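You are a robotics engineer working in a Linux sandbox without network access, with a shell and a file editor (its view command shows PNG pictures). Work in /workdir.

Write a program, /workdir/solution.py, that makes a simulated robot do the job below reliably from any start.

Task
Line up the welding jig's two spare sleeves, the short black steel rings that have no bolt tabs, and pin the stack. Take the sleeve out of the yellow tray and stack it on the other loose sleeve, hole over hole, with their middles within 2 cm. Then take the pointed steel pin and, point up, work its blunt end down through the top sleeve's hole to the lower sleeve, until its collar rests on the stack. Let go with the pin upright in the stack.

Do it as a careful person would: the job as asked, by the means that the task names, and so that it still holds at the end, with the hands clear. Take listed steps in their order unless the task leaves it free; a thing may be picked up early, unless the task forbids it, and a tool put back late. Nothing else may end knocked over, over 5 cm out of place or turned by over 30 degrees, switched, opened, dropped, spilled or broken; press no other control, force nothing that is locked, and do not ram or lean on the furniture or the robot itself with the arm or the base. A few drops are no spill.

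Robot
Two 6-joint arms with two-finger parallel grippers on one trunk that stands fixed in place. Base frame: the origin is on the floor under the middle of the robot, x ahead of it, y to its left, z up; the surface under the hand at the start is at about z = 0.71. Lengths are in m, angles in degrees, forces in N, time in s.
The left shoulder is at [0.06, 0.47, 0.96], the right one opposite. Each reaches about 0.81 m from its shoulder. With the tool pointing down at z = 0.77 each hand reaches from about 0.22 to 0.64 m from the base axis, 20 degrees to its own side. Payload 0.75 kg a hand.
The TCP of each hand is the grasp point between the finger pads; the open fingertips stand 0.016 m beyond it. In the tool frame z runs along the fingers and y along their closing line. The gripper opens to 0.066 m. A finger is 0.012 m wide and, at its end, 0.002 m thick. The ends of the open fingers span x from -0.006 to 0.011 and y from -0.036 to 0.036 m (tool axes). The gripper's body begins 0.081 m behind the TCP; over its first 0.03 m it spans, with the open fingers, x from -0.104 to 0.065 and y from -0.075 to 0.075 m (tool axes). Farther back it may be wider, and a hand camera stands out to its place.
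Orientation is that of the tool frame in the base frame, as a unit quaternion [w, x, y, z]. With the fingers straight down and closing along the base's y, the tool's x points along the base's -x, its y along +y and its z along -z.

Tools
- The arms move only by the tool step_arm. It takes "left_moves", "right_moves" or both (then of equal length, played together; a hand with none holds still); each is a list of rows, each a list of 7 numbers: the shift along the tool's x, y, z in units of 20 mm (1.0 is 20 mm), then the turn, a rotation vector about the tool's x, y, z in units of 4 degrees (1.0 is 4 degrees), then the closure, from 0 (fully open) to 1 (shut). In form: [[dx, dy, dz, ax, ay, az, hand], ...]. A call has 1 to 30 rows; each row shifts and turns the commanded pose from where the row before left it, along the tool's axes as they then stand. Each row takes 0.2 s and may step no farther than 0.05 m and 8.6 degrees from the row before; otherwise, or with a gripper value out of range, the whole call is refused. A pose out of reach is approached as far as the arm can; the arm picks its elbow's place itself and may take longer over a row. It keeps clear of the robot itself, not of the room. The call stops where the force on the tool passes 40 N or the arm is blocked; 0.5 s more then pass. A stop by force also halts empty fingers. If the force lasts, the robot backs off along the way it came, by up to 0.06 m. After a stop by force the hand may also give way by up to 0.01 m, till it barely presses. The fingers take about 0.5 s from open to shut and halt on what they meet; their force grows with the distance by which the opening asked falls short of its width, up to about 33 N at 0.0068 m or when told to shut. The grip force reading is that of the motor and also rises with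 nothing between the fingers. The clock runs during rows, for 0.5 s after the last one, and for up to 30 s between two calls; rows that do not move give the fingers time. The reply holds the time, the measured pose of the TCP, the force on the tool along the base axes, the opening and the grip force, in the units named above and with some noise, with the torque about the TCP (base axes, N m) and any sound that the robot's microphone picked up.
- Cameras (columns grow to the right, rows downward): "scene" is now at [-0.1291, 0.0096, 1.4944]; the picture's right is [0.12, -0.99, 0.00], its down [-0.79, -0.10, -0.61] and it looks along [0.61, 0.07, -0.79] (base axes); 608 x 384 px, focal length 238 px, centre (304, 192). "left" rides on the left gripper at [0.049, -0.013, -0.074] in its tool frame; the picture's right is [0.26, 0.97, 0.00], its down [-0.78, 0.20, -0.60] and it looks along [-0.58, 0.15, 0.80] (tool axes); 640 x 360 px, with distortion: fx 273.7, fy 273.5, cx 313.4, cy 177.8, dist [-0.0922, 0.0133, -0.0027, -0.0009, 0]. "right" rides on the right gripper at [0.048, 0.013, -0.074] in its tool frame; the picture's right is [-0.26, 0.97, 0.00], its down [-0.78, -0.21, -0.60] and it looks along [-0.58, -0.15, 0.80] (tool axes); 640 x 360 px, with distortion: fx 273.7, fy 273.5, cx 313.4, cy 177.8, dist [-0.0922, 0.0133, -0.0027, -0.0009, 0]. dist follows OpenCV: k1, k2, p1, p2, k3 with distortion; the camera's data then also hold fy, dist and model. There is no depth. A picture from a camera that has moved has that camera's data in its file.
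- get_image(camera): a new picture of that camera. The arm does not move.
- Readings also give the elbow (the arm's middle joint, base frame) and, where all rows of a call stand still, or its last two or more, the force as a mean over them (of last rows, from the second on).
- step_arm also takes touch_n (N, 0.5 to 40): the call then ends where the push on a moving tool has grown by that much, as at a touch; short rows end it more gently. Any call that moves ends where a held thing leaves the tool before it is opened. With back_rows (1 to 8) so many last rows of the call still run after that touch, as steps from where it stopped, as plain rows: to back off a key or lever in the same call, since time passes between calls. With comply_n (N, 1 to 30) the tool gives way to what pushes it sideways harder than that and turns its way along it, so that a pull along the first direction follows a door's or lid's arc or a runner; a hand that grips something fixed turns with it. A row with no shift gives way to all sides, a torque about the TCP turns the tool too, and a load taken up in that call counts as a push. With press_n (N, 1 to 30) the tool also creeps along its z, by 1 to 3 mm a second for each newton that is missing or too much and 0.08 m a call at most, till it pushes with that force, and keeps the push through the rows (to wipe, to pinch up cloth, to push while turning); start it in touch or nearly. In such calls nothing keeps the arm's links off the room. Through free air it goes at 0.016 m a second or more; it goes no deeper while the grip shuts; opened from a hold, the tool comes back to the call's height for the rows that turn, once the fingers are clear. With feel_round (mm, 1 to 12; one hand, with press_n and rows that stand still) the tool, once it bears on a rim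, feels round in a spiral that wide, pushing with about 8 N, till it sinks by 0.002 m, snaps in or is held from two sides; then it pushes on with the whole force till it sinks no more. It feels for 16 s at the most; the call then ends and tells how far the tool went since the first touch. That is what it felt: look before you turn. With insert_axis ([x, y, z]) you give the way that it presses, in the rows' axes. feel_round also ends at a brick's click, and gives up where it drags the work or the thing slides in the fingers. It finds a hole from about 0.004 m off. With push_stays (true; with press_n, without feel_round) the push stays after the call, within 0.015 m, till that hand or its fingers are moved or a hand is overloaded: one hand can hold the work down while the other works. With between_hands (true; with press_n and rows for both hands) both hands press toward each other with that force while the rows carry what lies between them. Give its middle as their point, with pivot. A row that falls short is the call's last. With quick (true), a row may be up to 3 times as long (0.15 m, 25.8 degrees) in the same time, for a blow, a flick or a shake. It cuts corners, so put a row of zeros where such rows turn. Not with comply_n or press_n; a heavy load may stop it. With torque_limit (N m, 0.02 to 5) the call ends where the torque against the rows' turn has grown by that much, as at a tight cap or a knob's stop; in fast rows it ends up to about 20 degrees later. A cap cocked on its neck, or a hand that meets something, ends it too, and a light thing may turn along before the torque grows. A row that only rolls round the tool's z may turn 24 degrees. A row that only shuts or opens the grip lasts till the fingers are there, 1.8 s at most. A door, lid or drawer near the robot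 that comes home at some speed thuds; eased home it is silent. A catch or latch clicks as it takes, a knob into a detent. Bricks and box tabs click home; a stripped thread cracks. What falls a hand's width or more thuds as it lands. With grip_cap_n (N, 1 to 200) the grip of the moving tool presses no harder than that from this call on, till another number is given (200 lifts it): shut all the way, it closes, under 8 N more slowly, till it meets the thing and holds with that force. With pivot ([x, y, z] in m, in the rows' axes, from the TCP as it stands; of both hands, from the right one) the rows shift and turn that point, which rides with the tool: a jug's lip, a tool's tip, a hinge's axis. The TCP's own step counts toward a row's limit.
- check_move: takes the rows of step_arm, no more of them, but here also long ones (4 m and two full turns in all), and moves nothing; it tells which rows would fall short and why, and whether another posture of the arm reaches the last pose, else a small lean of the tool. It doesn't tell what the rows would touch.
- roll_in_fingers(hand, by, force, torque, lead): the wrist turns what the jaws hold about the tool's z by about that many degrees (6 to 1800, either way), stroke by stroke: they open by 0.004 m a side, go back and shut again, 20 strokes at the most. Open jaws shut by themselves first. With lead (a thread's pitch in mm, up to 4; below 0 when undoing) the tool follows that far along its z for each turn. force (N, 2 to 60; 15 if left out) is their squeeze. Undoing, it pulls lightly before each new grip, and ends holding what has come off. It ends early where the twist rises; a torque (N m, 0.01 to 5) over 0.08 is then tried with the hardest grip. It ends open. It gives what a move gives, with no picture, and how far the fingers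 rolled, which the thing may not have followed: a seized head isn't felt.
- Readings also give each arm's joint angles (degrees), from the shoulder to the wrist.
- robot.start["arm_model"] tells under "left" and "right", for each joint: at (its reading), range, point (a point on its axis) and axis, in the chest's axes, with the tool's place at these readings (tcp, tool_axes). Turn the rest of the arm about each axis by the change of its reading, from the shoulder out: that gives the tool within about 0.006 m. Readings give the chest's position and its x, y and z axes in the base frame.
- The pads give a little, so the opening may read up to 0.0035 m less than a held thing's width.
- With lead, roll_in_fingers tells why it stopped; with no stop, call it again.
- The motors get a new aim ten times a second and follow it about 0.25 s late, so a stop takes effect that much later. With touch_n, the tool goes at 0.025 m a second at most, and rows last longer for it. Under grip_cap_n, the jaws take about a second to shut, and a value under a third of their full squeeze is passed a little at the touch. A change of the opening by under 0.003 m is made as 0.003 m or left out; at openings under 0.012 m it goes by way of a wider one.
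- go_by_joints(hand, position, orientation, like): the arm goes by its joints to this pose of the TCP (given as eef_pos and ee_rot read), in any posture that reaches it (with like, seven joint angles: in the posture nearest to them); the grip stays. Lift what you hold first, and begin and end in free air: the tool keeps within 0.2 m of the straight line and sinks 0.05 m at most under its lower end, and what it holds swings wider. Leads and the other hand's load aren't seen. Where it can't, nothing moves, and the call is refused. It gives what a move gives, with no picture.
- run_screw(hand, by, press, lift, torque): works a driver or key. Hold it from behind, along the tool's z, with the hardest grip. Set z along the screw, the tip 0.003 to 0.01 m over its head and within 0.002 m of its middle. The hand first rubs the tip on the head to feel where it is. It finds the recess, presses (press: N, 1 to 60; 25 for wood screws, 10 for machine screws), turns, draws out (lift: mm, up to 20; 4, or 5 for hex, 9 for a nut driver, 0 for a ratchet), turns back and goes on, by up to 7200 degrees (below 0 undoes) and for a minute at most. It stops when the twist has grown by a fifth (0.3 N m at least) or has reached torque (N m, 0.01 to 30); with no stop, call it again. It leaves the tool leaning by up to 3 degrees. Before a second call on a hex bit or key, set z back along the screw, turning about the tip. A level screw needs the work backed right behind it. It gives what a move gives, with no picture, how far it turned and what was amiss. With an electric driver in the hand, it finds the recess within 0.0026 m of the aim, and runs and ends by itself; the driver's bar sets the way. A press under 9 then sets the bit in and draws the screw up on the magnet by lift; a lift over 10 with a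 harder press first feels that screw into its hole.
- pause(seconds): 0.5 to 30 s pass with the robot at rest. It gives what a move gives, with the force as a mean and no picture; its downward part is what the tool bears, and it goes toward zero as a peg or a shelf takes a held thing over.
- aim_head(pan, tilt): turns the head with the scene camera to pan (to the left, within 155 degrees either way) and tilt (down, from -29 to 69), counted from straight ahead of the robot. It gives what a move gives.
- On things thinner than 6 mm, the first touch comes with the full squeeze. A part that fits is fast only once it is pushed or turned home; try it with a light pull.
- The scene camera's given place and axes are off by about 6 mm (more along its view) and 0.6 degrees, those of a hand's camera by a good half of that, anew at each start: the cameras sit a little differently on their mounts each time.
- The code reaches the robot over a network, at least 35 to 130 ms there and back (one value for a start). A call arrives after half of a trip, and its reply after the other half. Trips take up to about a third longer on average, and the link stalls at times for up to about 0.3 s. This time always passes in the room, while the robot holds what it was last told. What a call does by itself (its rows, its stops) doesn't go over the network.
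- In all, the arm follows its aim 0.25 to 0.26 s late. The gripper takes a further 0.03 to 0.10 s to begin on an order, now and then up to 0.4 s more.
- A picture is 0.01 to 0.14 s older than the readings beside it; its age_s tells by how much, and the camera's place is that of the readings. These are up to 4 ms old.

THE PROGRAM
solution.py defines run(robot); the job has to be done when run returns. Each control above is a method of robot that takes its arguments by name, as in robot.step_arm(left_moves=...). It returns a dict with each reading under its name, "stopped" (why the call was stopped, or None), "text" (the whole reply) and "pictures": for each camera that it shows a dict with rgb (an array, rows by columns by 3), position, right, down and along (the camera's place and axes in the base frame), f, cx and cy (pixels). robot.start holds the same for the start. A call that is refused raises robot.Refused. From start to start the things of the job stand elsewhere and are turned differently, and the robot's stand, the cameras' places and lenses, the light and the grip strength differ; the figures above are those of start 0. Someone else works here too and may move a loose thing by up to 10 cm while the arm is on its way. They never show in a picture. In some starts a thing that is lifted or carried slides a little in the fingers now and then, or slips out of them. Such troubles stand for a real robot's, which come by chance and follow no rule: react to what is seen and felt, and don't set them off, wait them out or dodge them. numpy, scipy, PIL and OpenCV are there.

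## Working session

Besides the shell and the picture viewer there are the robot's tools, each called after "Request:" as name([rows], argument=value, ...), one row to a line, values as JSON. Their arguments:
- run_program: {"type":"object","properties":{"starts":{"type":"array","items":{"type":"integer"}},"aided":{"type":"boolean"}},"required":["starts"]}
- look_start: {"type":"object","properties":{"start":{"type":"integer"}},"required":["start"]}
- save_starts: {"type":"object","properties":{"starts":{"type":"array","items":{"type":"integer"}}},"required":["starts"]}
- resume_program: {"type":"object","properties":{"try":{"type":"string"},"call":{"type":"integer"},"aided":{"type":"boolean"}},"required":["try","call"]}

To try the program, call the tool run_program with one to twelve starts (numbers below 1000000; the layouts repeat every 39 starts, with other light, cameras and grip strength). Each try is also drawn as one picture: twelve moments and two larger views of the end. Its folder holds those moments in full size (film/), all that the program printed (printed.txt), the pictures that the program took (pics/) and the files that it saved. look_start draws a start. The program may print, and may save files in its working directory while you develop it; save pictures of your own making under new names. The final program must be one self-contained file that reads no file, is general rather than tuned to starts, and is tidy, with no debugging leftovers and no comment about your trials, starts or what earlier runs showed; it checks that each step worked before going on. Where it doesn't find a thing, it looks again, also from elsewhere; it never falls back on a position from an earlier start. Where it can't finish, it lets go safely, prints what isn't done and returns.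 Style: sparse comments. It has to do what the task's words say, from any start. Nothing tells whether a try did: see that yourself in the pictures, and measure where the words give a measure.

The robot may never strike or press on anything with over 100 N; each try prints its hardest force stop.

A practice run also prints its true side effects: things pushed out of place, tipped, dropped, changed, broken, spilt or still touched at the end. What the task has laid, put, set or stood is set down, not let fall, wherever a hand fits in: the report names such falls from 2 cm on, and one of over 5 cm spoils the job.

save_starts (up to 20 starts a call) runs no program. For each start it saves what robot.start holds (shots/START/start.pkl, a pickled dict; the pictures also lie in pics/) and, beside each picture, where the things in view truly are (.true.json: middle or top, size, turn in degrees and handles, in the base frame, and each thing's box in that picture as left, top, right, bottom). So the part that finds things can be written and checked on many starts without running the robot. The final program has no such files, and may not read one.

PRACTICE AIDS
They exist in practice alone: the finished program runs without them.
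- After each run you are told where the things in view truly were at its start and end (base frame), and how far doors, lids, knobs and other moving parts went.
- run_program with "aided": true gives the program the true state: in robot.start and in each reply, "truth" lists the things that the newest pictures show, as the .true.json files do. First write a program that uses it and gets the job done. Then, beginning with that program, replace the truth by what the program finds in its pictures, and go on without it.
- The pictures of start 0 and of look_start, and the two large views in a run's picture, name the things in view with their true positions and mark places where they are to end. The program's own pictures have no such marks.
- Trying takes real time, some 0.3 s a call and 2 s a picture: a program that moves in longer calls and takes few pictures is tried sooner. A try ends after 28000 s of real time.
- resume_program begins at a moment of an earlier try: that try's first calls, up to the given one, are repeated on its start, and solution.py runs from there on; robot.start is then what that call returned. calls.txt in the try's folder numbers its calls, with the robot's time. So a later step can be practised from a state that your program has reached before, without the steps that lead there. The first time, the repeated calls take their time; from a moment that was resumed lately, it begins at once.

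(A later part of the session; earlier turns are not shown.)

```bash
cd /workdir && ls && wc -l src/* && cat build.sh && cat src/a_base.py
```

```text
__pycache__
build.sh
devhooks.py
exp1.py
exp2.py
exp3.py
exp4.py
exp5.py
exp6.py
exp7.py
fit.py
kin.py
lay.pkl
lib0.py
mont.py
off.py
pics
res.py
runs
sfm.py
shim.py
shots
solution.py
src
src_bak1
start0
sub.py
t1.py
t10.py
t11.py
t12.py
t13.py
t14.py
t15.py
t16.py
t17.py
t18.py
t19.py
t2.py
t20.py
t21.py
t22.py
t23.py
t24.py
t25.py
t26.py
t27.py
t28.py
t29.py
t3.py
t4.py
t5.py
t6.py
t7.py
t8.py
t9.py
v
  348 src/a_base.py
  258 src/b_hand.py
  188 src/c_scene.py
  411 src/d_job.py
 1205 total
#!/bin/bash
cd /workdir
python3 - "$@" <<'P'
import glob,sys
s='\n\n\n'.join(open(f).read().strip('\n') for f in sorted(glob.glob('src/[a-x]_*.py')))+'\n'
if 'final' not in sys.argv:
    s+=open('shim.py').read()
    for f in sys.argv[1:]: s+='\n'+open(f).read()
open('solution.py','w').write(s); compile(s,'solution.py','exec'); print(len(s.splitlines()),'lines')
P
"""Stack the jig's two spare sleeves and pin the stack.

The joint readings are biased, so each hand first calibrates itself from its own pictures.
Sleeves and pin are then measured by fitting their outlines, and every fit is made by eye.
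Lengths are in metres and angles in radians; a pose is a 4 x 4 matrix in the base frame.
"""
from copy import copy
from itertools import product

import cv2
import numpy as np
from scipy.ndimage import gaussian_filter1d
from scipy.optimize import least_squares, lsq_linear
from scipy.spatial import ConvexHull
from scipy.spatial.distance import cdist
from scipy.spatial.transform import Rotation

DEG = np.pi / 180
UP = np.array([0.0, 0.0, 1.0])
TABLE = 0.71
DECK_EDGE, DECK_TOP = 0.177, 0.835
OPENING = 0.066

# Turned parts as convex pieces of (radius, height) profile, listed from the top down.
SLEEVE_HEIGHT, SLEEVE_RADIUS, MOUTH_RADIUS, SEAM = 0.030, 0.020, 0.0093, 0.002
SLEEVE = [[(0.0189, 0.0), (0.0197, 0.001), (0.0197, 0.029), (0.0189, 0.030)]]
COLLAR_TOP = 0.0358
PIN = [[(0.009, COLLAR_TOP), (0.009, 0.0639), (0.003, 0.080)],
       [(0.013, 0.0302), (0.013, 0.0352)],
       [(0.0058, 0.0), (0.008, 0.0028), (0.008, 0.030)]]

# The left gripper in its tool frame; the right one mirrors it in y.
FINGER_EDGES = np.array([[(12.7, -36, 6.6), (21.6, -39.7, -22)], [(-5.7, -33, -23.7), (-3.3, -33, 9)],
                         [(22.2, 34, -25.1), (11.8, 34, 8.8)], [(-2.3, 33, 8.5), (-8.1, 33, -17.1)]]) / 1000
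FINGER = np.array([(10, 0, 16), (-2, 0, 16), (10, 3, 16), (-2, 3, 16), (-8, 0, -15), (-10, 4, -45),
                   (34, 16, -42), (28, 42, -45), (-22, 8, -60), (-22, 42, -60)]) / 1000
FINGERTIP, PAD = np.array([0.004, 0.0, 0.016]), np.array([0.003, 0.0, 0.006])
PALM = np.array(list(product((-35, 40), (-80, 80), (-80, -45)))) / 1000
BODY = np.array(list(product((-108, 69), (-80, 80), (-250, -77)))) / 1000
FINGER_FACES, PALM_FACES, BODY_FACES = (ConvexHull(corners).equations for corners in (FINGER, PALM, BODY))

# Tolerances of a pose: shifts along, and turns about, the base axes.
SNUG = np.array([0.001, 0.001, 0.002, 1 * DEG, 1 * DEG, 2 * DEG])
LOOSE = np.array([0.005, 0.005, 0.004, 3 * DEG, 3 * DEG, 4 * DEG])


class Trouble(Exception):
    """A step did not work."""


class BadHold(Trouble):
    """A step cannot work with the part held as it is."""


def unit(v):
    return v / np.linalg.norm(v, axis=-1, keepdims=True)


def norm(v):
    return float(np.linalg.norm(v))


def norm_max(vectors):
    return np.linalg.norm(vectors, axis=-1).max()


def level_distance(a, b):
    return norm((a - b)[:2])


def wrap(angle):
    return (angle + np.pi) % (2 * np.pi) - np.pi


def rot(vector):
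    return cv2.Rodrigues(np.asarray(vector, float))[0]


def rotvec(matrix):
    return Rotation.from_matrix(matrix).as_rotvec()


def frame(origin=(0, 0, 0), axes=np.eye(3)):
    pose = np.eye(4)
    pose[:3, :3], pose[:3, 3] = axes, origin
    return pose


def inverse(pose):
    return frame(-pose[:3, :3].T @ pose[:3, 3], pose[:3, :3].T)


def apply(pose, points):
    return points @ pose[:3, :3].T + pose[:3, 3]


def raised(pose, height):
    return frame(UP * height) @ pose


def backed(pose, distance):
    return pose @ frame(-UP * distance)


def turn_about(point, vector):
    axes = rot(vector)
    return frame(point - axes @ point, axes)


def difference(goal, pose):
    return np.r_[goal[:3, 3] - pose[:3, 3], rotvec(goal[:3, :3] @ pose[:3, :3].T)]


def turn_between(a, b):
    axis = np.cross(a, b)
    return axis * np.arctan2(norm(axis), a @ b) / max(norm(axis), 1e-12)


def leaning(heading, lean):
    """Tool axes with a level closing line, the fingers tipped from straight down toward a heading."""
    return rot(UP * heading) @ rot([0, -lean, 0]) @ np.diag([-1.0, 1.0, -1.0])


def circle(radius, height, count=48):
    angle = np.arange(count) * 2 * np.pi / count
    return np.c_[radius * np.cos(angle), radius * np.sin(angle), np.full(count, height)]


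def sample(image, pixels):
    flat = np.asarray(pixels, np.float32).reshape(-1, pixels.shape[-2], 2)
    return cv2.remap(image, flat, None, cv2.INTER_LINEAR).reshape(pixels.shape[:-1])


def find_edges(image, pixels, normals, signs, reach):
    """Distance along each normal to the best edge of the given sign (0: either), and a weight."""
    steps = np.arange(-reach - 2, reach + 2.1, 0.5)
    line = pixels[:, None] + steps[:, None] * normals[:, None]
    side = (normals[:, ::-1] * [1, -1])[:, None]
    profile = np.mean([sample(image, line + k * side) for k in (-1, 0, 1)], axis=0)
    slopes = 2 * gaussian_filter1d([profile, profile ** 2.2], 1.4, axis=2, order=1)
    strength, slope = np.where(signs[:, None] == 0, np.abs(slopes), slopes * signs[:, None])
    peaks = (slope >= np.roll(slope, 1, 1)) & (slope > np.roll(slope, -1, 1)) & (np.abs(steps) <= reach)
    score = peaks * np.sqrt(np.maximum(strength, 0)) * np.exp(-0.7 * (steps / reach) ** 2)
    best, rows = np.clip(score.argmax(1), 1, len(steps) - 2), np.arange(len(pixels))
    before, top, after = (slope[rows, best + k] for k in (-1, 0, 1))
    shift = np.clip(0.25 * (after - before) / np.maximum(2 * top - before - after, 1e-6), -0.5, 0.5)
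    return steps[best] + shift, np.clip((strength[rows, best] - 2) / 6, 0, 1) * peaks[rows, best]


class View:
    """A picture with the state of the hand that took it."""

    def __init__(self, picture, hand=None):
        self.hand, self.rgb = hand, picture["rgb"]
        red, green, blue = np.moveaxis(self.rgb.astype(np.float32), 2, 0)
        self.grey = (red + green) / 2
        self.yellow = np.clip((np.minimum(red, 1.3 * green) / (blue + 12) - 1.4) / 0.6, 0, 1)
        self.focal = np.array([picture["f"], picture.get("fy", picture["f"])])
        self.centre = np.array([picture["cx"], picture["cy"]])
        self.lens = np.array(picture.get("dist", [0] * 5), float)
        self.fingers = np.zeros(self.grey.shape, np.uint8)
        if hand is None:
            self.pose = camera_pose(picture)
        else:
            self.joints, self.gap = hand.joints.copy(), hand.gap
            self.refresh()
        self.shade = self.grey / np.percentile(self.grey[self.fingers == 0], 70)
        self.dark = np.clip((0.6 - self.shade) / 0.2, 0, 1) * (1 - self.yellow * (self.shade > 0.25))

    def refresh(self):
        self.tool = self.hand.forward(self.joints + self.hand.bias)
        self.pose = self.tool @ self.hand.mount
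        self.fingers[:] = 0
        for side in (1, -1):
            finger = apply(inverse(self.hand.mount), (FINGER + [0, self.gap / 2, 0]) * [1, side, 1])
            ends = [(a, b) for a in finger for b in finger]
            self.fill(self.fingers, np.vstack([np.linspace(a, b, 5) for a, b in ends]))

    def pixels(self, points):
        """Pixels of points given in the camera's frame."""
        flat = np.clip(points[..., :2] / np.maximum(points[..., 2:], 1e-3), -2.0, 2.0)
        x, y = flat[..., 0], flat[..., 1]
        k1, k2, p1, p2, k3 = self.lens
        r2 = x * x + y * y
        gain = 1 + r2 * (k1 + r2 * (k2 + r2 * k3))
        bent = [x * gain + 2 * p1 * x * y + p2 * (r2 + 2 * x * x), y * gain + p1 * (r2 + 2 * y * y) + 2 * p2 * x * y]
        return np.stack(bent, axis=-1) * self.focal + self.centre

    def project(self, points):
        return self.pixels(apply(inverse(self.pose), points))

    def rays(self, pixels):
        flat = (np.asarray(pixels, float) - self.centre) / self.focal
        rays = np.c_[flat, np.ones(len(flat))]
        for _ in range(8):
            rays[:, :2] += (pixels - self.pixels(rays)) / self.focal
        return rays

    def fill(self, mask, points):
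        """Mark the hull of points, given in the camera's frame, with a small margin."""
        if points[:, 2].max() > 0.01:
            hull = cv2.convexHull(np.round(self.pixels(points[points[:, 2] > 0.005])).astype(np.int32))
            cv2.fillConvexPoly(mask, hull, 1)
            cv2.polylines(mask, [hull], True, 1, 4)

    def shows(self, pixels, mask):
        height, width = mask.shape
        inside = np.all((pixels > 3) & (pixels < [width - 4, height - 4]), axis=-1)
        column, row = np.moveaxis(np.where(inside[..., None], np.round(pixels), 0).astype(int), -1, 0)
        return inside & (mask[row, column] == 0)


def camera_pose(picture):
    axes = np.array([picture["right"], picture["down"], picture["along"]]).T
    return frame(picture["position"], Rotation.from_matrix(axes).as_matrix())


class Part:
    """A sleeve, bush or pin. Its pose is that of its foot, in the tool frame while a hand holds it.

    Up to the height sunk, its outline is hidden by the ring that it stands in or on.
    """

    def __init__(self, shape, pose, sunk=0.0):
        self.shape, self.local, self.holder = shape, pose, None
        self.match, self.sunk = 0.0, sunk

    @property
    def pose(self):
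        return self.holder.pose @ self.local if self.holder else self.local

    @property
    def foot(self):
        return self.pose[:3, 3]

    @property
    def axis(self):
        return self.pose[:3, 2]

    @property
    def middle(self):
        return self.at(self.shape[0][-1][1] / 2)

    @property
    def upright(self):
        return self.axis[2] > 0.97

    def at(self, height):
        return self.foot + height * self.axis

    def hand_over(self, holder):
        self.local, self.holder = inverse(holder.pose) @ self.pose if holder else self.pose, holder

    def points(self):
        return apply(self.pose, np.vstack(self.pieces()))

    def seen_from(self, view):
        return inverse(view.hand.mount if self.holder else view.pose) @ self.local

    def pieces(self):
        return [np.vstack([circle(*corner) for corner in piece]) for piece in self.shape]

    def cover(self, view, mask):
        for piece in self.pieces():
            view.fill(mask, apply(self.seen_from(view), piece))

    def share_shown(self, view, others=()):
        mask = view.fingers.copy()
        for other in others:
            other.cover(view, mask)
        seen = apply(self.seen_from(view), np.vstack(self.pieces()))
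        return np.mean(view.shows(view.pixels(seen), mask) & (seen[:, 2] > 0.03))

    def outline(self, view, others=()):
        """Points on the visible edges, in the part's frame, with their pixels, normals and signs."""
        to_camera = self.seen_from(view)
        if to_camera[2, 3] < 0.03:
            return None
        mask = view.fingers.copy()
        for other in others:
            other.cover(view, mask)
        eye = inverse(to_camera)[:3, 3]
        loops = list(zip(self.pieces(), (0, 1, 0) if self.shape is PIN else (1,)))
        if eye[2] < SLEEVE_HEIGHT:
            loops.reverse()
        if self.shape is SLEEVE and eye[2] > SLEEVE_HEIGHT + 0.015:
            loops.append((circle(MOUTH_RADIUS, SLEEVE_HEIGHT), 1))
        found = []
        for piece, sign in loops:
            seen = apply(to_camera, piece)
            flat = (seen[:, :2] / np.maximum(seen[:, 2:], 1e-3) * view.focal).astype(np.float32)
            order = cv2.convexHull(flat, returnPoints=False)[:, 0]
            order = np.r_[order, order[0]]
            run = np.r_[0, np.cumsum(np.linalg.norm(np.diff(flat[order], axis=0), axis=1))]
            marks = np.linspace(0, run[-1], int(np.clip(run[-1] / 2.5, 12, 200)), endpoint=False)
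            points = np.stack([np.interp(marks, run, axis) for axis in piece[order].T], axis=1)
            pixels = view.pixels(apply(to_camera, points))
            normals = unit(np.roll(pixels, -1, 0) - np.roll(pixels, 1, 0) + 1e-9)[:, ::-1] * [1, -1]
            keep = view.shows(pixels, mask) & (points[:, 2] >= self.sunk - 1e-6)
            signs = np.full(len(points), sign)
            if np.ptp(piece[:, 2]) == 0:
                keep &= points[:, :2] @ unit(eye[:2]) > -0.003  # the mouth's far side shows its chamfer instead
            elif self.shape is SLEEVE:
                signs[points[:, 2] > SLEEVE_HEIGHT - 0.0015] = 0  # the top face may outshine what lies behind it
            found.append((points[keep], pixels[keep], normals[keep], signs[keep]))
            if self.shape is PIN:
                view.fill(mask, seen)
        found = [np.concatenate(column) for column in zip(*found)]
        return found if len(found[0]) >= 10 else None

    def fit(self, views, across=0.01, along=0.01, tilt=0.1 * DEG, reach=10, others=()):
        """Move the part onto its edges in the pictures; across, along and tilt say how far it may be off.

        Returns the share of the outline that lies on an edge.
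        """
        start = self.local.copy()
        trust = 1 / np.array([across, across, along, tilt, tilt, 0.05])
        bloom, self.match = 0.0, 0.0
        for span in (reach, reach, 0.6 * reach, 0.4 * reach, 3, 2.5, 2.5):
            span = max(span, 2.5)
            rows = [self.edge_rows(view, span, others) for view in views]
            rows = [row for row in rows if row is not None]
            if not rows:
                return 0.0
            slopes, gaps, weights = (np.concatenate(column) for column in zip(*rows))
            back = inverse(self.local) @ start
            prior = np.r_[back[:3, 3], rotvec(back[:3, :3])[:2], 0]
            step = np.r_[np.zeros(5), bloom]
            for width in np.geomspace(span / 2, max(span / 6, 0.5), 6):
                weight = weights / (1 + ((gaps - slopes @ step) / width) ** 2) ** 2 / max(width, 1.0) ** 2
                step = np.linalg.solve(slopes.T * weight @ slopes + np.diag(trust ** 2),
                                       slopes.T * weight @ gaps + trust ** 2 * prior)
            self.local, bloom = self.local @ frame(step[:3], rot([step[3], step[4], 0])), step[5]
            self.match = float(np.mean((np.abs(gaps - slopes @ step) < 1.0) & (weights > 0.1)))
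        return self.match

    def edge_rows(self, view, reach, others):
        outline = self.outline(view, others)
        if outline is None:
            return None
        points, pixels, normals, signs = outline
        gaps, weights = find_edges(view.grey, pixels, normals, signs, reach)
        to_camera, tiny = self.seen_from(view), 1e-5
        moves = [points + tiny * e for e in np.eye(3)] + [points + tiny * np.cross(e, points) for e in np.eye(3)[:2]]
        slopes = [np.sum((view.pixels(apply(to_camera, moved)) - pixels) * normals, axis=1) / tiny for moved in moves]
        return np.stack(slopes + [signs], axis=1), gaps, weights
```

```bash
cd /workdir && cat src/b_hand.py
```

```text
class Hand:
    """One arm with its camera. Moves are commanded as changes from the measured joint angles."""

    JOINTS = [0, 1, 3, 4, 5, 6]
    REACH = 0.596

    def __init__(self, robot, side):
        self.robot, self.side = robot, side
        self.mirror = 1 if side == "left" else -1
        model, chest = robot.start["arm_model"][side], np.array(robot.start["chest position"])
        self.zero = np.radians(model["at"])[self.JOINTS]
        self.limits = np.radians(model["range"])[self.JOINTS]
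        self.pivots = np.array(model["point"])[self.JOINTS] + chest
        self.axes = unit(np.array(model["axis"])[self.JOINTS])
        self.tcp = frame(model["tcp"] + chest, Rotation.from_matrix(np.array(model["tool_axes"]).T).as_matrix())
        self.shoulder, self.wrist_length = self.pivots[1], norm(self.tcp[:3, 3] - self.pivots[4])
        self.bias, self.closure = np.zeros(6), 0.0
        self.note(robot.start)
        self.command = self.joints.copy()
        self.mount = inverse(self.pose) @ camera_pose(robot.start["pictures"][side])
        self.calibrated, self.free_lag = False, 0.4 * DEG

    def forward(self, joints, jacobian=False):
        pose, axes, pivots = np.eye(4), [], []
        for axis, pivot, angle in zip(self.axes, self.pivots, joints - self.zero):
            axes.append(pose[:3, :3] @ axis)
            pivots.append(apply(pose, pivot))
            pose = pose @ turn_about(pivot, axis * angle)
        pose = pose @ self.tcp
        if jacobian:
            return pose, np.c_[np.cross(axes, pose[:3, 3] - np.array(pivots)), axes].T
        return pose

    def note(self, reply):
        w, x, y, z = reply[self.side + "_ee_rot"]
        read = frame(reply[self.side + "_eef_pos"], Rotation.from_quat([x, y, z, w]).as_matrix())
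        joints = np.radians(reply[self.side + "_joint angles"])[self.JOINTS]
        pose, jacobian = self.forward(joints, True)
        weight = np.repeat([20.0, 3.0], 3)
        system = np.vstack([jacobian * weight[:, None], np.eye(6)])
        self.joints = joints + np.linalg.lstsq(system, np.r_[difference(read, pose) * weight, np.zeros(6)])[0]
        self.gap = reply[self.side + "_grip_width"]

    @property
    def pose(self):
        return self.forward(self.joints + self.bias)

    def bearing(self, point):
        return np.arctan2(point[1] - self.shoulder[1], point[0] - self.shoulder[0])

    def solve(self, pose):
        """True joint angles for a pose, with the elbow up and the wrist bent forward; None if out of reach."""
        wrist = apply(pose, -UP * self.wrist_length)
        if norm(wrist - self.shoulder) > self.REACH + 0.006:
            return None
        joints = np.array([-self.bearing(wrist), 0.5, 1.5, 0.0, 0.8, 0.0])
        joints[5] = wrap(joints[0] + np.arctan2(-pose[0, 1], pose[1, 1]))
        for _ in range(40):
            now, jacobian = self.forward(joints, True)
            error = difference(pose, now)
            if np.abs(error).max() < 1e-5:
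                if joints[4] < 0:
                    joints[3:] = joints[3:] * [1, -1, 1] + [np.pi, 0, np.pi]
                joints = wrap(joints)
                return joints if np.all(np.abs(joints - self.limits.mean(1)) < np.ptp(self.limits, 1) / 2 - 0.1) else None
            step = np.linalg.solve(jacobian.T @ jacobian + 1e-6 * np.eye(6), jacobian.T @ error)
            joints += step * min(1, 0.4 / np.abs(step).max())
        return None

    def rows(self, path):
        poses = [self.forward(joints) for joints in path]
        steps = [inverse(a) @ b for a, b in zip(poses, poses[1:])]
        return [[*(s[:3, 3] / 0.02).tolist(), *(rotvec(s[:3, :3]) / (4 * DEG)).tolist(), self.closure] for s in steps]

    def send(self, path):
        """Command these joint angles, one set a row."""
        for first in range(0, len(path), 30):
            piece = [self.command, *path[first:first + 30]]
            reply = self.robot.step_arm(**{self.side + "_moves": self.rows(piece)})
            self.note(reply)
            self.command = piece[-1]
            if reply["stopped"] or "out of reach" in reply["text"] or np.abs(self.command - self.joints).max() > 8 * DEG:
                self.command = self.joints.copy()
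                raise Trouble(f"the {self.side} arm did not get there: {reply['stopped'] or 'out of reach'}")

    @property
    def lag(self):
        """How far the shoulder trails its command: free_lag as it sinks freely, more as the hand bears down."""
        return self.command[1] - self.joints[1]

    def slack(self, joints):
        """The change of lag that friction asks for before the shoulder reverses; it grows with the arm's weight."""
        return 4.2 * DEG * level_distance(self.forward(joints)[:3, 3], self.shoulder) - 0.2 * DEG

    def play(self, goals, pace=0.03):
        """Go by the joints through true joint angles, at most pace a row."""
        path, now, way = [self.command], self.joints + self.bias, 0
        for goal in goals:
            lag, step = path[-1][1] - (now - self.bias)[1], goal - now
            if abs(step[1]) > 0.03 * DEG:
                way = np.sign(step[1])
                taut = self.free_lag - (0.25 * DEG if way > 0 else self.slack(now))
                if (taut - lag) * way > 0.05 * DEG:
                    path.append(path[-1] + np.eye(6)[1] * np.clip(taut - lag, -3.2 * DEG, 3.2 * DEG))
            sizes = np.abs(self.rows(np.linspace(path[-1], path[-1] + step, 9)))
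            count = 8 * max(norm_max(sizes[:, :3]) * 0.02 / pace, norm_max(sizes[:, 3:6]) * 4 / 7)
            path += list(np.linspace(path[-1], path[-1] + step, int(count) + 2)[1:])
            now = goal
        before = self.joints
        self.send(path[1:] + path[-1:])
        if way > 0 and self.joints[1] - before[1] > 0.15 * DEG:
            self.free_lag = self.lag

    def route(self, poses):
        goals = [self.solve(pose) for pose in poses]
        if any(goal is None for goal in goals):
            raise Trouble(f"a pose is out of the {self.side} arm's reach")
        return goals

    def go(self, *poses, pace=0.03):
        self.play(self.route(poses), pace)

    def accepts(self, poses, margin=0.005):
        """Whether the robot finds the way through these poses clear of itself, with a margin to its deck."""
        path = [self.command]
        for pose in poses:
            goal = self.solve(frame([-margin, 0, -margin / 2]) @ pose)
            if goal is None:
                return False
            path += list(np.linspace(path[-1], goal - self.bias, 30 // len(poses) + 1)[1:])
        return "every row is in reach" in self.robot.check_move(**{self.side + "_moves": self.rows(path)})["text"]

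    def error(self, goal, point):
        return difference(goal @ frame(point), self.pose @ frame(point))

    def nudge(self, goal, point, least=-np.inf):
        """One feedback step of a point of the tool toward its goal; the shoulder sinks by least or more."""
        pose, jacobian = self.forward(self.joints + self.bias, True)
        jacobian[:3] += np.cross(jacobian[3:].T, pose[:3, :3] @ point).T
        weight = 1 / np.array([0.0003, 0.0003, 0.0005, 0.6 * DEG, 0.6 * DEG, 2 * DEG])
        target = self.error(goal, point) * [0.7, 0.7, 1, 0.5, 0.5, 0.5] * weight
        bounds = (np.where(np.arange(6) == 1, least, -np.inf), np.inf)
        system = np.vstack([jacobian * weight[:, None], np.eye(6) / DEG])
        step = lsq_linear(system, np.r_[target, np.zeros(6)], bounds, method="bvls").x
        self.play([self.joints + self.bias + step], 0.01)

    def move(self, goal, point=PAD, tolerance=LOOSE):
        """Go to a pose and work a point of the tool to within a tolerance of its place."""
        if np.abs(self.error(goal, point) / LOOSE).max() > 1.5:
            self.go(goal, pace=0.015)
        for _ in range(8):
            if np.abs(self.error(goal, point) / tolerance).max() < 1:
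                break
            self.nudge(goal, point)

    def rise(self, level):
        if self.pose[2, 3] < level:
            self.go(raised(self.pose, level - self.pose[2, 3]), pace=0.02)

    def lift(self, point, height):
        """Raise a point of the tool along the vertical."""
        start = self.pose
        for _ in range(40):
            risen = -self.error(start, point)[2]
            if risen > height:
                return
            self.nudge(raised(start, risen + np.clip(risen / 2, 0.002, 0.005)), point)
        raise Trouble("the hand does not rise")

    def sink(self, goal, point, depth):
        """Lower a point of the tool along the vertical through its goal, at most by depth beyond it.

        Returns the height over the goal at which it stopped, or bore on something.
        """
        height, stall = -self.error(goal, point)[2], 0.0
        for _ in range(80):
            if height < -depth or stall > (0.005 if height < 0.002 else 0.012):
                break
            step = max(np.clip(height / 5, 0.001, 0.003), stall / 3)
            self.nudge(raised(goal, height - step), point, 0.05 * DEG)
            height, before = -self.error(goal, point)[2], height
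            stall = max(stall + step - 2.5 * (before - height), 0.0)
        return height

    def grip(self, opening):
        """Ease the shoulder, so that the hand stays put, and set the fingers."""
        eased = self.command - np.eye(6)[1] * max(self.lag - self.free_lag + 0.4 * DEG, 0)
        self.send([eased])
        self.closure = float(1 - opening / OPENING)
        self.send([eased] * 5)

    def look(self):
        return View(self.robot.get_image(camera=self.side)["pictures"][self.side], self)

    def find_fingers(self, views):
        """Shift the camera on its mount till the open fingers lie where the pictures show them."""
        brightest = np.max([view.grey for view in views], axis=0)
        lines = FINGER_EDGES * [1, self.mirror, 1]
        points = np.linspace(lines[:, 0], lines[:, 1], 30, axis=1)
        for reach in (30, 20, 8, 3, 3):
            def pixels(shift):
                return views[0].pixels(apply(inverse(frame(shift) @ self.mount), points))
            now = pixels(np.zeros(3))
            normals = unit(np.gradient(now, axis=1))[..., ::-1].reshape(-1, 2) * [1, -1] * -self.mirror
            gaps, weights = find_edges(brightest, now.reshape(-1, 2), normals, np.ones(len(normals)), reach)
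            fit = least_squares(lambda s: weights * (np.sum((pixels(s) - now).reshape(-1, 2) * normals, 1) - gaps),
                                np.zeros(3), x_scale=1e-3, loss="soft_l1")
            self.mount = frame(fit.x) @ self.mount
        return np.mean(np.abs(fit.fun) < 2)

    def calibrate(self, views):
        """Find the joint biases and the camera's skew that make the pictures agree with one another."""
        if self.find_fingers(views) < 0.6:
            return False
        sift, matcher = cv2.SIFT_create(1200, contrastThreshold=0.012), cv2.BFMatcher()
        features, pairs = [], []
        for view in views:
            view.refresh()
            free = 1 - cv2.dilate(view.fingers, np.ones((11, 11), np.uint8))
            points, codes = sift.detectAndCompute(cv2.cvtColor(view.rgb, cv2.COLOR_RGB2GRAY), free)
            features.append((view.rays(cv2.KeyPoint_convert(points) - 0.25), codes) if len(points) > 10 else None)
        for i, j in zip(*np.triu_indices(len(views), 1)):
            if features[i] is None or features[j] is None:
                continue
            found = matcher.knnMatch(features[i][1], features[j][1], k=2)
            found = np.array([(a.queryIdx, a.trainIdx) for a, b in found if a.distance < 0.72 * b.distance])
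            if len(found) >= 12:
                pairs.append((i, j, features[i][0][found[:, 0]], features[j][0][found[:, 1]]))
        if len(pairs) < len(views):
            return False
        spread = np.array([0.1, 0.3, 0.3, 2.5, 3.0, 4.0, 0.4, 0.4, 0.4]) * DEG
        mount = self.mount

        def misfit(x):
            skewed = turn_about(FINGERTIP, x[6:] * spread[6:]) @ mount
            poses = [self.forward(view.joints + x[:6] * spread[:6]) @ skewed for view in views]
            errors = []
            for i, j, a, b in pairs:
                between = inverse(poses[i]) @ poses[j]
                essential = np.cross(between[:3, 3], between[:3, :3].T).T
                eb, ea = b @ essential.T, a @ essential
                errors.append(np.sum(a * eb, 1) / np.linalg.norm(np.c_[eb[:, :2], ea[:, :2]], axis=1))
            return np.concatenate(errors) * views[0].focal[0]

        def cost(x, width):
            scaled = misfit(x) / width
            return np.r_[0.3 * scaled / np.sqrt(1 + scaled ** 2), x]

        x = np.zeros(9)
        for width in (12, 4, 1.5, 0.7):
            x = least_squares(cost, x, args=(width,), max_nfev=15).x
        self.bias, self.mount = x[:6] * spread[:6], turn_about(FINGERTIP, x[6:] * spread[6:]) @ mount
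        for view in views:
            view.refresh()
        self.calibrated = np.sum(np.abs(misfit(x)) < 1.5) > 20 * len(views)
        return self.calibrated
```

```bash
cd /workdir && cat src/c_scene.py
```

```text
def evidence(views, points, layer, parts=()):
    """The mean of a layer ("dark" or "yellow") at points over the views that show them, and its weight."""
    total, weight = 0.0, 1e-6
    for view in views:
        mask = view.fingers.copy()
        for part in parts:
            part.cover(view, mask)
        seen = apply(inverse(view.pose), points)
        pixels = view.pixels(seen)
        share = view.shows(pixels, mask) * (seen[..., 2] > 0.05) * np.clip((0.55 - np.linalg.norm(seen, axis=-1)) / 0.2, 0, 1)
        total, weight = total + share * sample(getattr(view, layer), pixels), weight + share
    return total / weight, weight


class TopView:
    """A layer of the pictures as it would look from above, if all of it lay at one height over the bench."""

    CELL = 0.002
    X, Y = np.mgrid[-23:24, -23:24] * CELL

    def __init__(self, views, layer, centre, span, height, parts=()):
        steps = np.arange(-span, span, self.CELL)
        self.grid = np.stack(np.meshgrid(centre[0] + steps, centre[1] + steps, [TABLE + height]), axis=-1)[:, :, 0].swapaxes(0, 1)
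        self.values, weight = evidence(views, self.grid, layer, parts)
        self.known = np.minimum(weight, 1.0) * (self.grid[..., 0] > DECK_EDGE)

    def mean(self, region):
        """The mean over a region of (X, Y) around each place; what is unseen counts as zero in part."""
        kernel = region.astype(float)
        return cv2.filter2D(self.values * self.known, -1, kernel) / (cv2.filter2D(self.known, -1, kernel) + 0.1 * kernel.sum())

    def peaks(self, score, least, count):
        cells = np.argwhere((score == cv2.dilate(score, np.ones((13, 13)))) & (score > least))
        return sorted(map(tuple, cells), key=lambda cell: -score[cell])[:count]


def dark_spots(views, centre, span, height, radius, parts, count):
    """Places where a dark thing of about this radius stands out, best first."""
    top = TopView(views, "dark", centre, span, height, parts)
    distance = np.hypot(top.X, top.Y) / radius
    score = top.mean(distance <= 1) - top.mean((distance >= 1.5) & (distance <= 2.2))
    return [top.grid[cell] for cell in top.peaks(score, 0.25, count)]


def dark_bands(views, centre, span, parts):
    """Places where a thin dark band crosses something lighter, as on a lying pin, each with its direction."""
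    top = TopView(views, "shade", centre, span, 0.02, parts)
    yaws, scores = np.arange(0, 180, 15) * DEG, []
    for yaw in yaws:
        along, across = top.X * np.cos(yaw) + top.Y * np.sin(yaw), np.abs(top.Y * np.cos(yaw) - top.X * np.sin(yaw))
        sides = np.minimum(*(top.mean((np.abs(along - end) < 0.006) & (across < 0.007)) for end in (-0.012, 0.012)))
        scores.append(sides / (top.mean((np.abs(along) < 0.0025) & (across < 0.011)) + 0.05) * (top.known > 0.5))
    return [(top.grid[cell], yaws[np.argmax(scores, axis=0)[cell]]) for cell in top.peaks(np.max(scores, axis=0), 1.1, 10)]


def agreement(part, views, others=()):
    """How well the part matches in the single views, each of which may be a few millimetres off."""
    matches = [copy(part).fit([view], 0.003, 0.001, reach=4, others=others) for view in views
               if norm(view.pose[:3, 3] - part.foot) < 0.45 and part.share_shown(view, others) > 0.6]
    return float(np.mean(matches)) if matches else 0.0


def find_rings(views):
    """The sleeves and bushes that stand on the bench, each with the pin if that stands in it."""
    rings = []
    for spot in dark_spots(views, (0.45, 0.05), 0.4, 0.016, SLEEVE_RADIUS, (), 16):
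        near = [view for view in views if norm(view.pose[:3, 3] - spot) < 0.45]
        ring = Part(SLEEVE, frame(spot - 0.015 * UP))
        ring.fit(near, along=0.002, reach=14)
        pin = Part(PIN, ring.pose.copy(), COLLAR_TOP)
        pin.fit(near, 0.004, 0.002, reach=6)
        pins = [pin] if agreement(pin, near) > 0.6 else []
        if (agreement(ring, near, pins) > (0.4 if pins else 0.65) and abs(ring.middle[2] - spot[2]) < 0.012
                and all(norm(ring.foot - other.foot) > 0.03 for other, _ in rings)):
            rings.append((ring, pins))
    return rings


def surroundings(ring, views, layer, parts):
    """A layer's values on the bench close around a ring, and away from the other parts."""
    points = ring.foot + np.vstack([circle(radius, 0.005, 90) for radius in np.arange(0.023, 0.0345, 0.001)])
    values, weight = evidence(views, points[None], layer, [ring, *parts])
    apart = [np.linalg.norm(points - part.foot, axis=1) > 0.038 for part in parts if level_distance(part.foot, ring.foot) > 0.03]
    return values[0][np.all([weight[0] > 0.2, *apart], axis=0)]


def has_tabs(ring, views, parts):
    """Whether black bolt tabs lie around a ring, or too little is seen there to tell."""
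    shades = surroundings(ring, views, "shade", parts)
    return len(shades) < 350 or np.percentile(shades, 3) < 0.42 * np.median(shades)


def in_tray(ring, views, parts):
    yellow = surroundings(ring, views, "yellow", parts)
    return len(yellow) > 100 and yellow.mean() > 0.6


def face_contrast(sleeve, views):
    """How much lighter the end taken for the top is than its hole; a sleeve's underside is open and dark."""
    ratios, weights = [1.7], [0.01]
    for view in views:
        facing = unit(view.pose[:3, 3] - sleeve.at(SLEEVE_HEIGHT)) @ sleeve.axis
        if facing > 0.15 and sleeve.share_shown(view) > 0.8:
            seen = copy(sleeve)
            seen.fit([view], 0.003, 0.001, reach=4)
            rims = apply(seen.pose, np.array([circle(0.0145, SLEEVE_HEIGHT), circle(0.005, SLEEVE_HEIGHT)]))
            face, hole = np.percentile(sample(view.shade, view.project(rims)), 30, axis=1) + 0.02
            ratios.append(face / hole)
            weights.append(facing)
    return np.average(ratios, weights=weights)


def right_way_round(sleeve, views):
    """The sleeve, or the same one end for end, whichever has its top face where the pictures show it."""
    other = Part(SLEEVE, sleeve.pose @ frame(UP * SLEEVE_HEIGHT, rot([np.pi, 0, 0])))
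    other.match = sleeve.match
    return max(sleeve, other, key=lambda part: face_contrast(part, views))


def guesses(shape, views, centre, span, others):
    """Where a part of this shape may be: on the bench any way up, or in or on one of the other rings."""
    def placed(point, height, yaw=0.0, tilt=0.0, sunk=0.0):
        axes = rot(UP * yaw) @ rot([0, tilt, 0])
        return Part(shape, frame(point - height * axes[:, 2], axes), sunk)

    rings = [ring for ring in others if ring.shape is SLEEVE and ring.upright and not ring.holder]
    for ring in rings:
        if level_distance(ring.foot, centre) < span:
            yield placed(ring.at(SLEEVE_HEIGHT), 0, sunk=SEAM)
            if shape is PIN:
                yield placed(ring.foot, 0, sunk=COLLAR_TOP)
    if shape is PIN:
        for spot in dark_spots(views, centre, span, 0.033, 0.013, others, 5):
            yield placed(spot, 0.033)
        for (spot, yaw), back in product(dark_bands(views, centre, span, others), (0, np.pi)):
            yield placed(spot - 0.006 * UP, 0.033, yaw + back, 98 * DEG)
    else:
        for spot in dark_spots(views, centre, span, 0.02, SLEEVE_RADIUS, others, 8):
            yield placed(spot, 0.018)
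            yield from (placed(spot, 0.015, yaw * DEG, 90 * DEG) for yaw in range(0, 180, 30))
        for spot in dark_spots(views, centre, span, 0.045, SLEEVE_RADIUS, others, 3):
            yield placed(spot, 0.015, sunk=SEAM)


def sightings(shape, views, centre, span, others):
    """Parts of this shape that the pictures show within span of the centre, besides the others; best first."""
    found = []
    for part in guesses(shape, views, centre, span, others):
        hiding = [other for other in others if other.holder or other.foot[2] > part.foot[2] + 0.02
                  or level_distance(other.foot, part.foot) > 0.02]
        near = sorted(views, key=lambda view: norm(view.pose[:3, 3] - part.middle))
        near = [view for view in near if part.share_shown(view, hiding) > 0.6][:4]
        along, tilt = (0.003, 0.1 * DEG) if part.upright else (0.01, 15 * DEG)
        if len(near) < 2 or part.fit(near, 0.01, along, tilt, 14, hiding) < 0.3:
            continue
        part.match = agreement(part, near, hiding)
        if part.match < 0.5 or any(other.shape is shape and norm(other.middle - part.middle) < 0.024 for other in others):
            continue
        if shape is PIN or part.sunk or not part.upright or not has_tabs(part, views, others):
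            found.append(right_way_round(part, near) if shape is SLEEVE else part)
    return sorted(found, key=lambda part: -part.match - 0.2 * (part.sunk > 0 and part.match > 0.7))


def find_tray(views, inside):
    """Points on the walls of the yellow tray that lies around a point."""
    top = TopView(views, "yellow", inside, 0.22, 0.034)
    mask = cv2.morphologyEx(np.uint8((top.values > 0.7) & (top.known > 0.2)), cv2.MORPH_OPEN, np.ones((5, 5)))
    outlines = cv2.findContours(mask, cv2.RETR_EXTERNAL, cv2.CHAIN_APPROX_NONE)[0]
    if not outlines:
        raise Trouble("the yellow tray was not found")
    box = cv2.boxPoints(cv2.minAreaRect(max(outlines, key=cv2.contourArea)))
    corners = np.c_[box[:, ::-1] * top.CELL, np.zeros(4)] + top.grid[0, 0]
    rim = np.linspace(corners, np.roll(corners, 1, axis=0), 30).reshape(-1, 3)
    inner = rim + 0.009 * unit(corners.mean(0) - rim)
    return np.vstack([rim, inner, inner - 0.015 * UP])


def free_spot(views, obstacles, shoulder, near):
    """A bare place on the bench, within easy reach and not far from a point."""
    top = TopView(views, "shade", (0.45, 0.1), 0.25, 0.0)
    distance = np.hypot(top.X, top.Y)
    rough = np.abs(top.mean(distance < 0.003) - top.mean(distance < 0.01)) > 0.06
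    room = cv2.distanceTransform(np.uint8(~rough & (top.known > 0.5)), cv2.DIST_L2, 5)[::5, ::5].ravel() * top.CELL
    spots = top.grid[::5, ::5].reshape(-1, 3)
    room = np.minimum(room + 0.02, cdist(spots[:, :2], obstacles[:, :2]).min(axis=1))
    reach = np.linalg.norm((spots - shoulder)[:, :2], axis=1)
    return spots[np.argmax(np.minimum(room, 0.08) - 0.3 * np.abs(reach - 0.46) - 0.5 * np.maximum(0.33 - spots[:, 0], 0)
                           - 0.05 * np.linalg.norm(spots - near, axis=1))]
```

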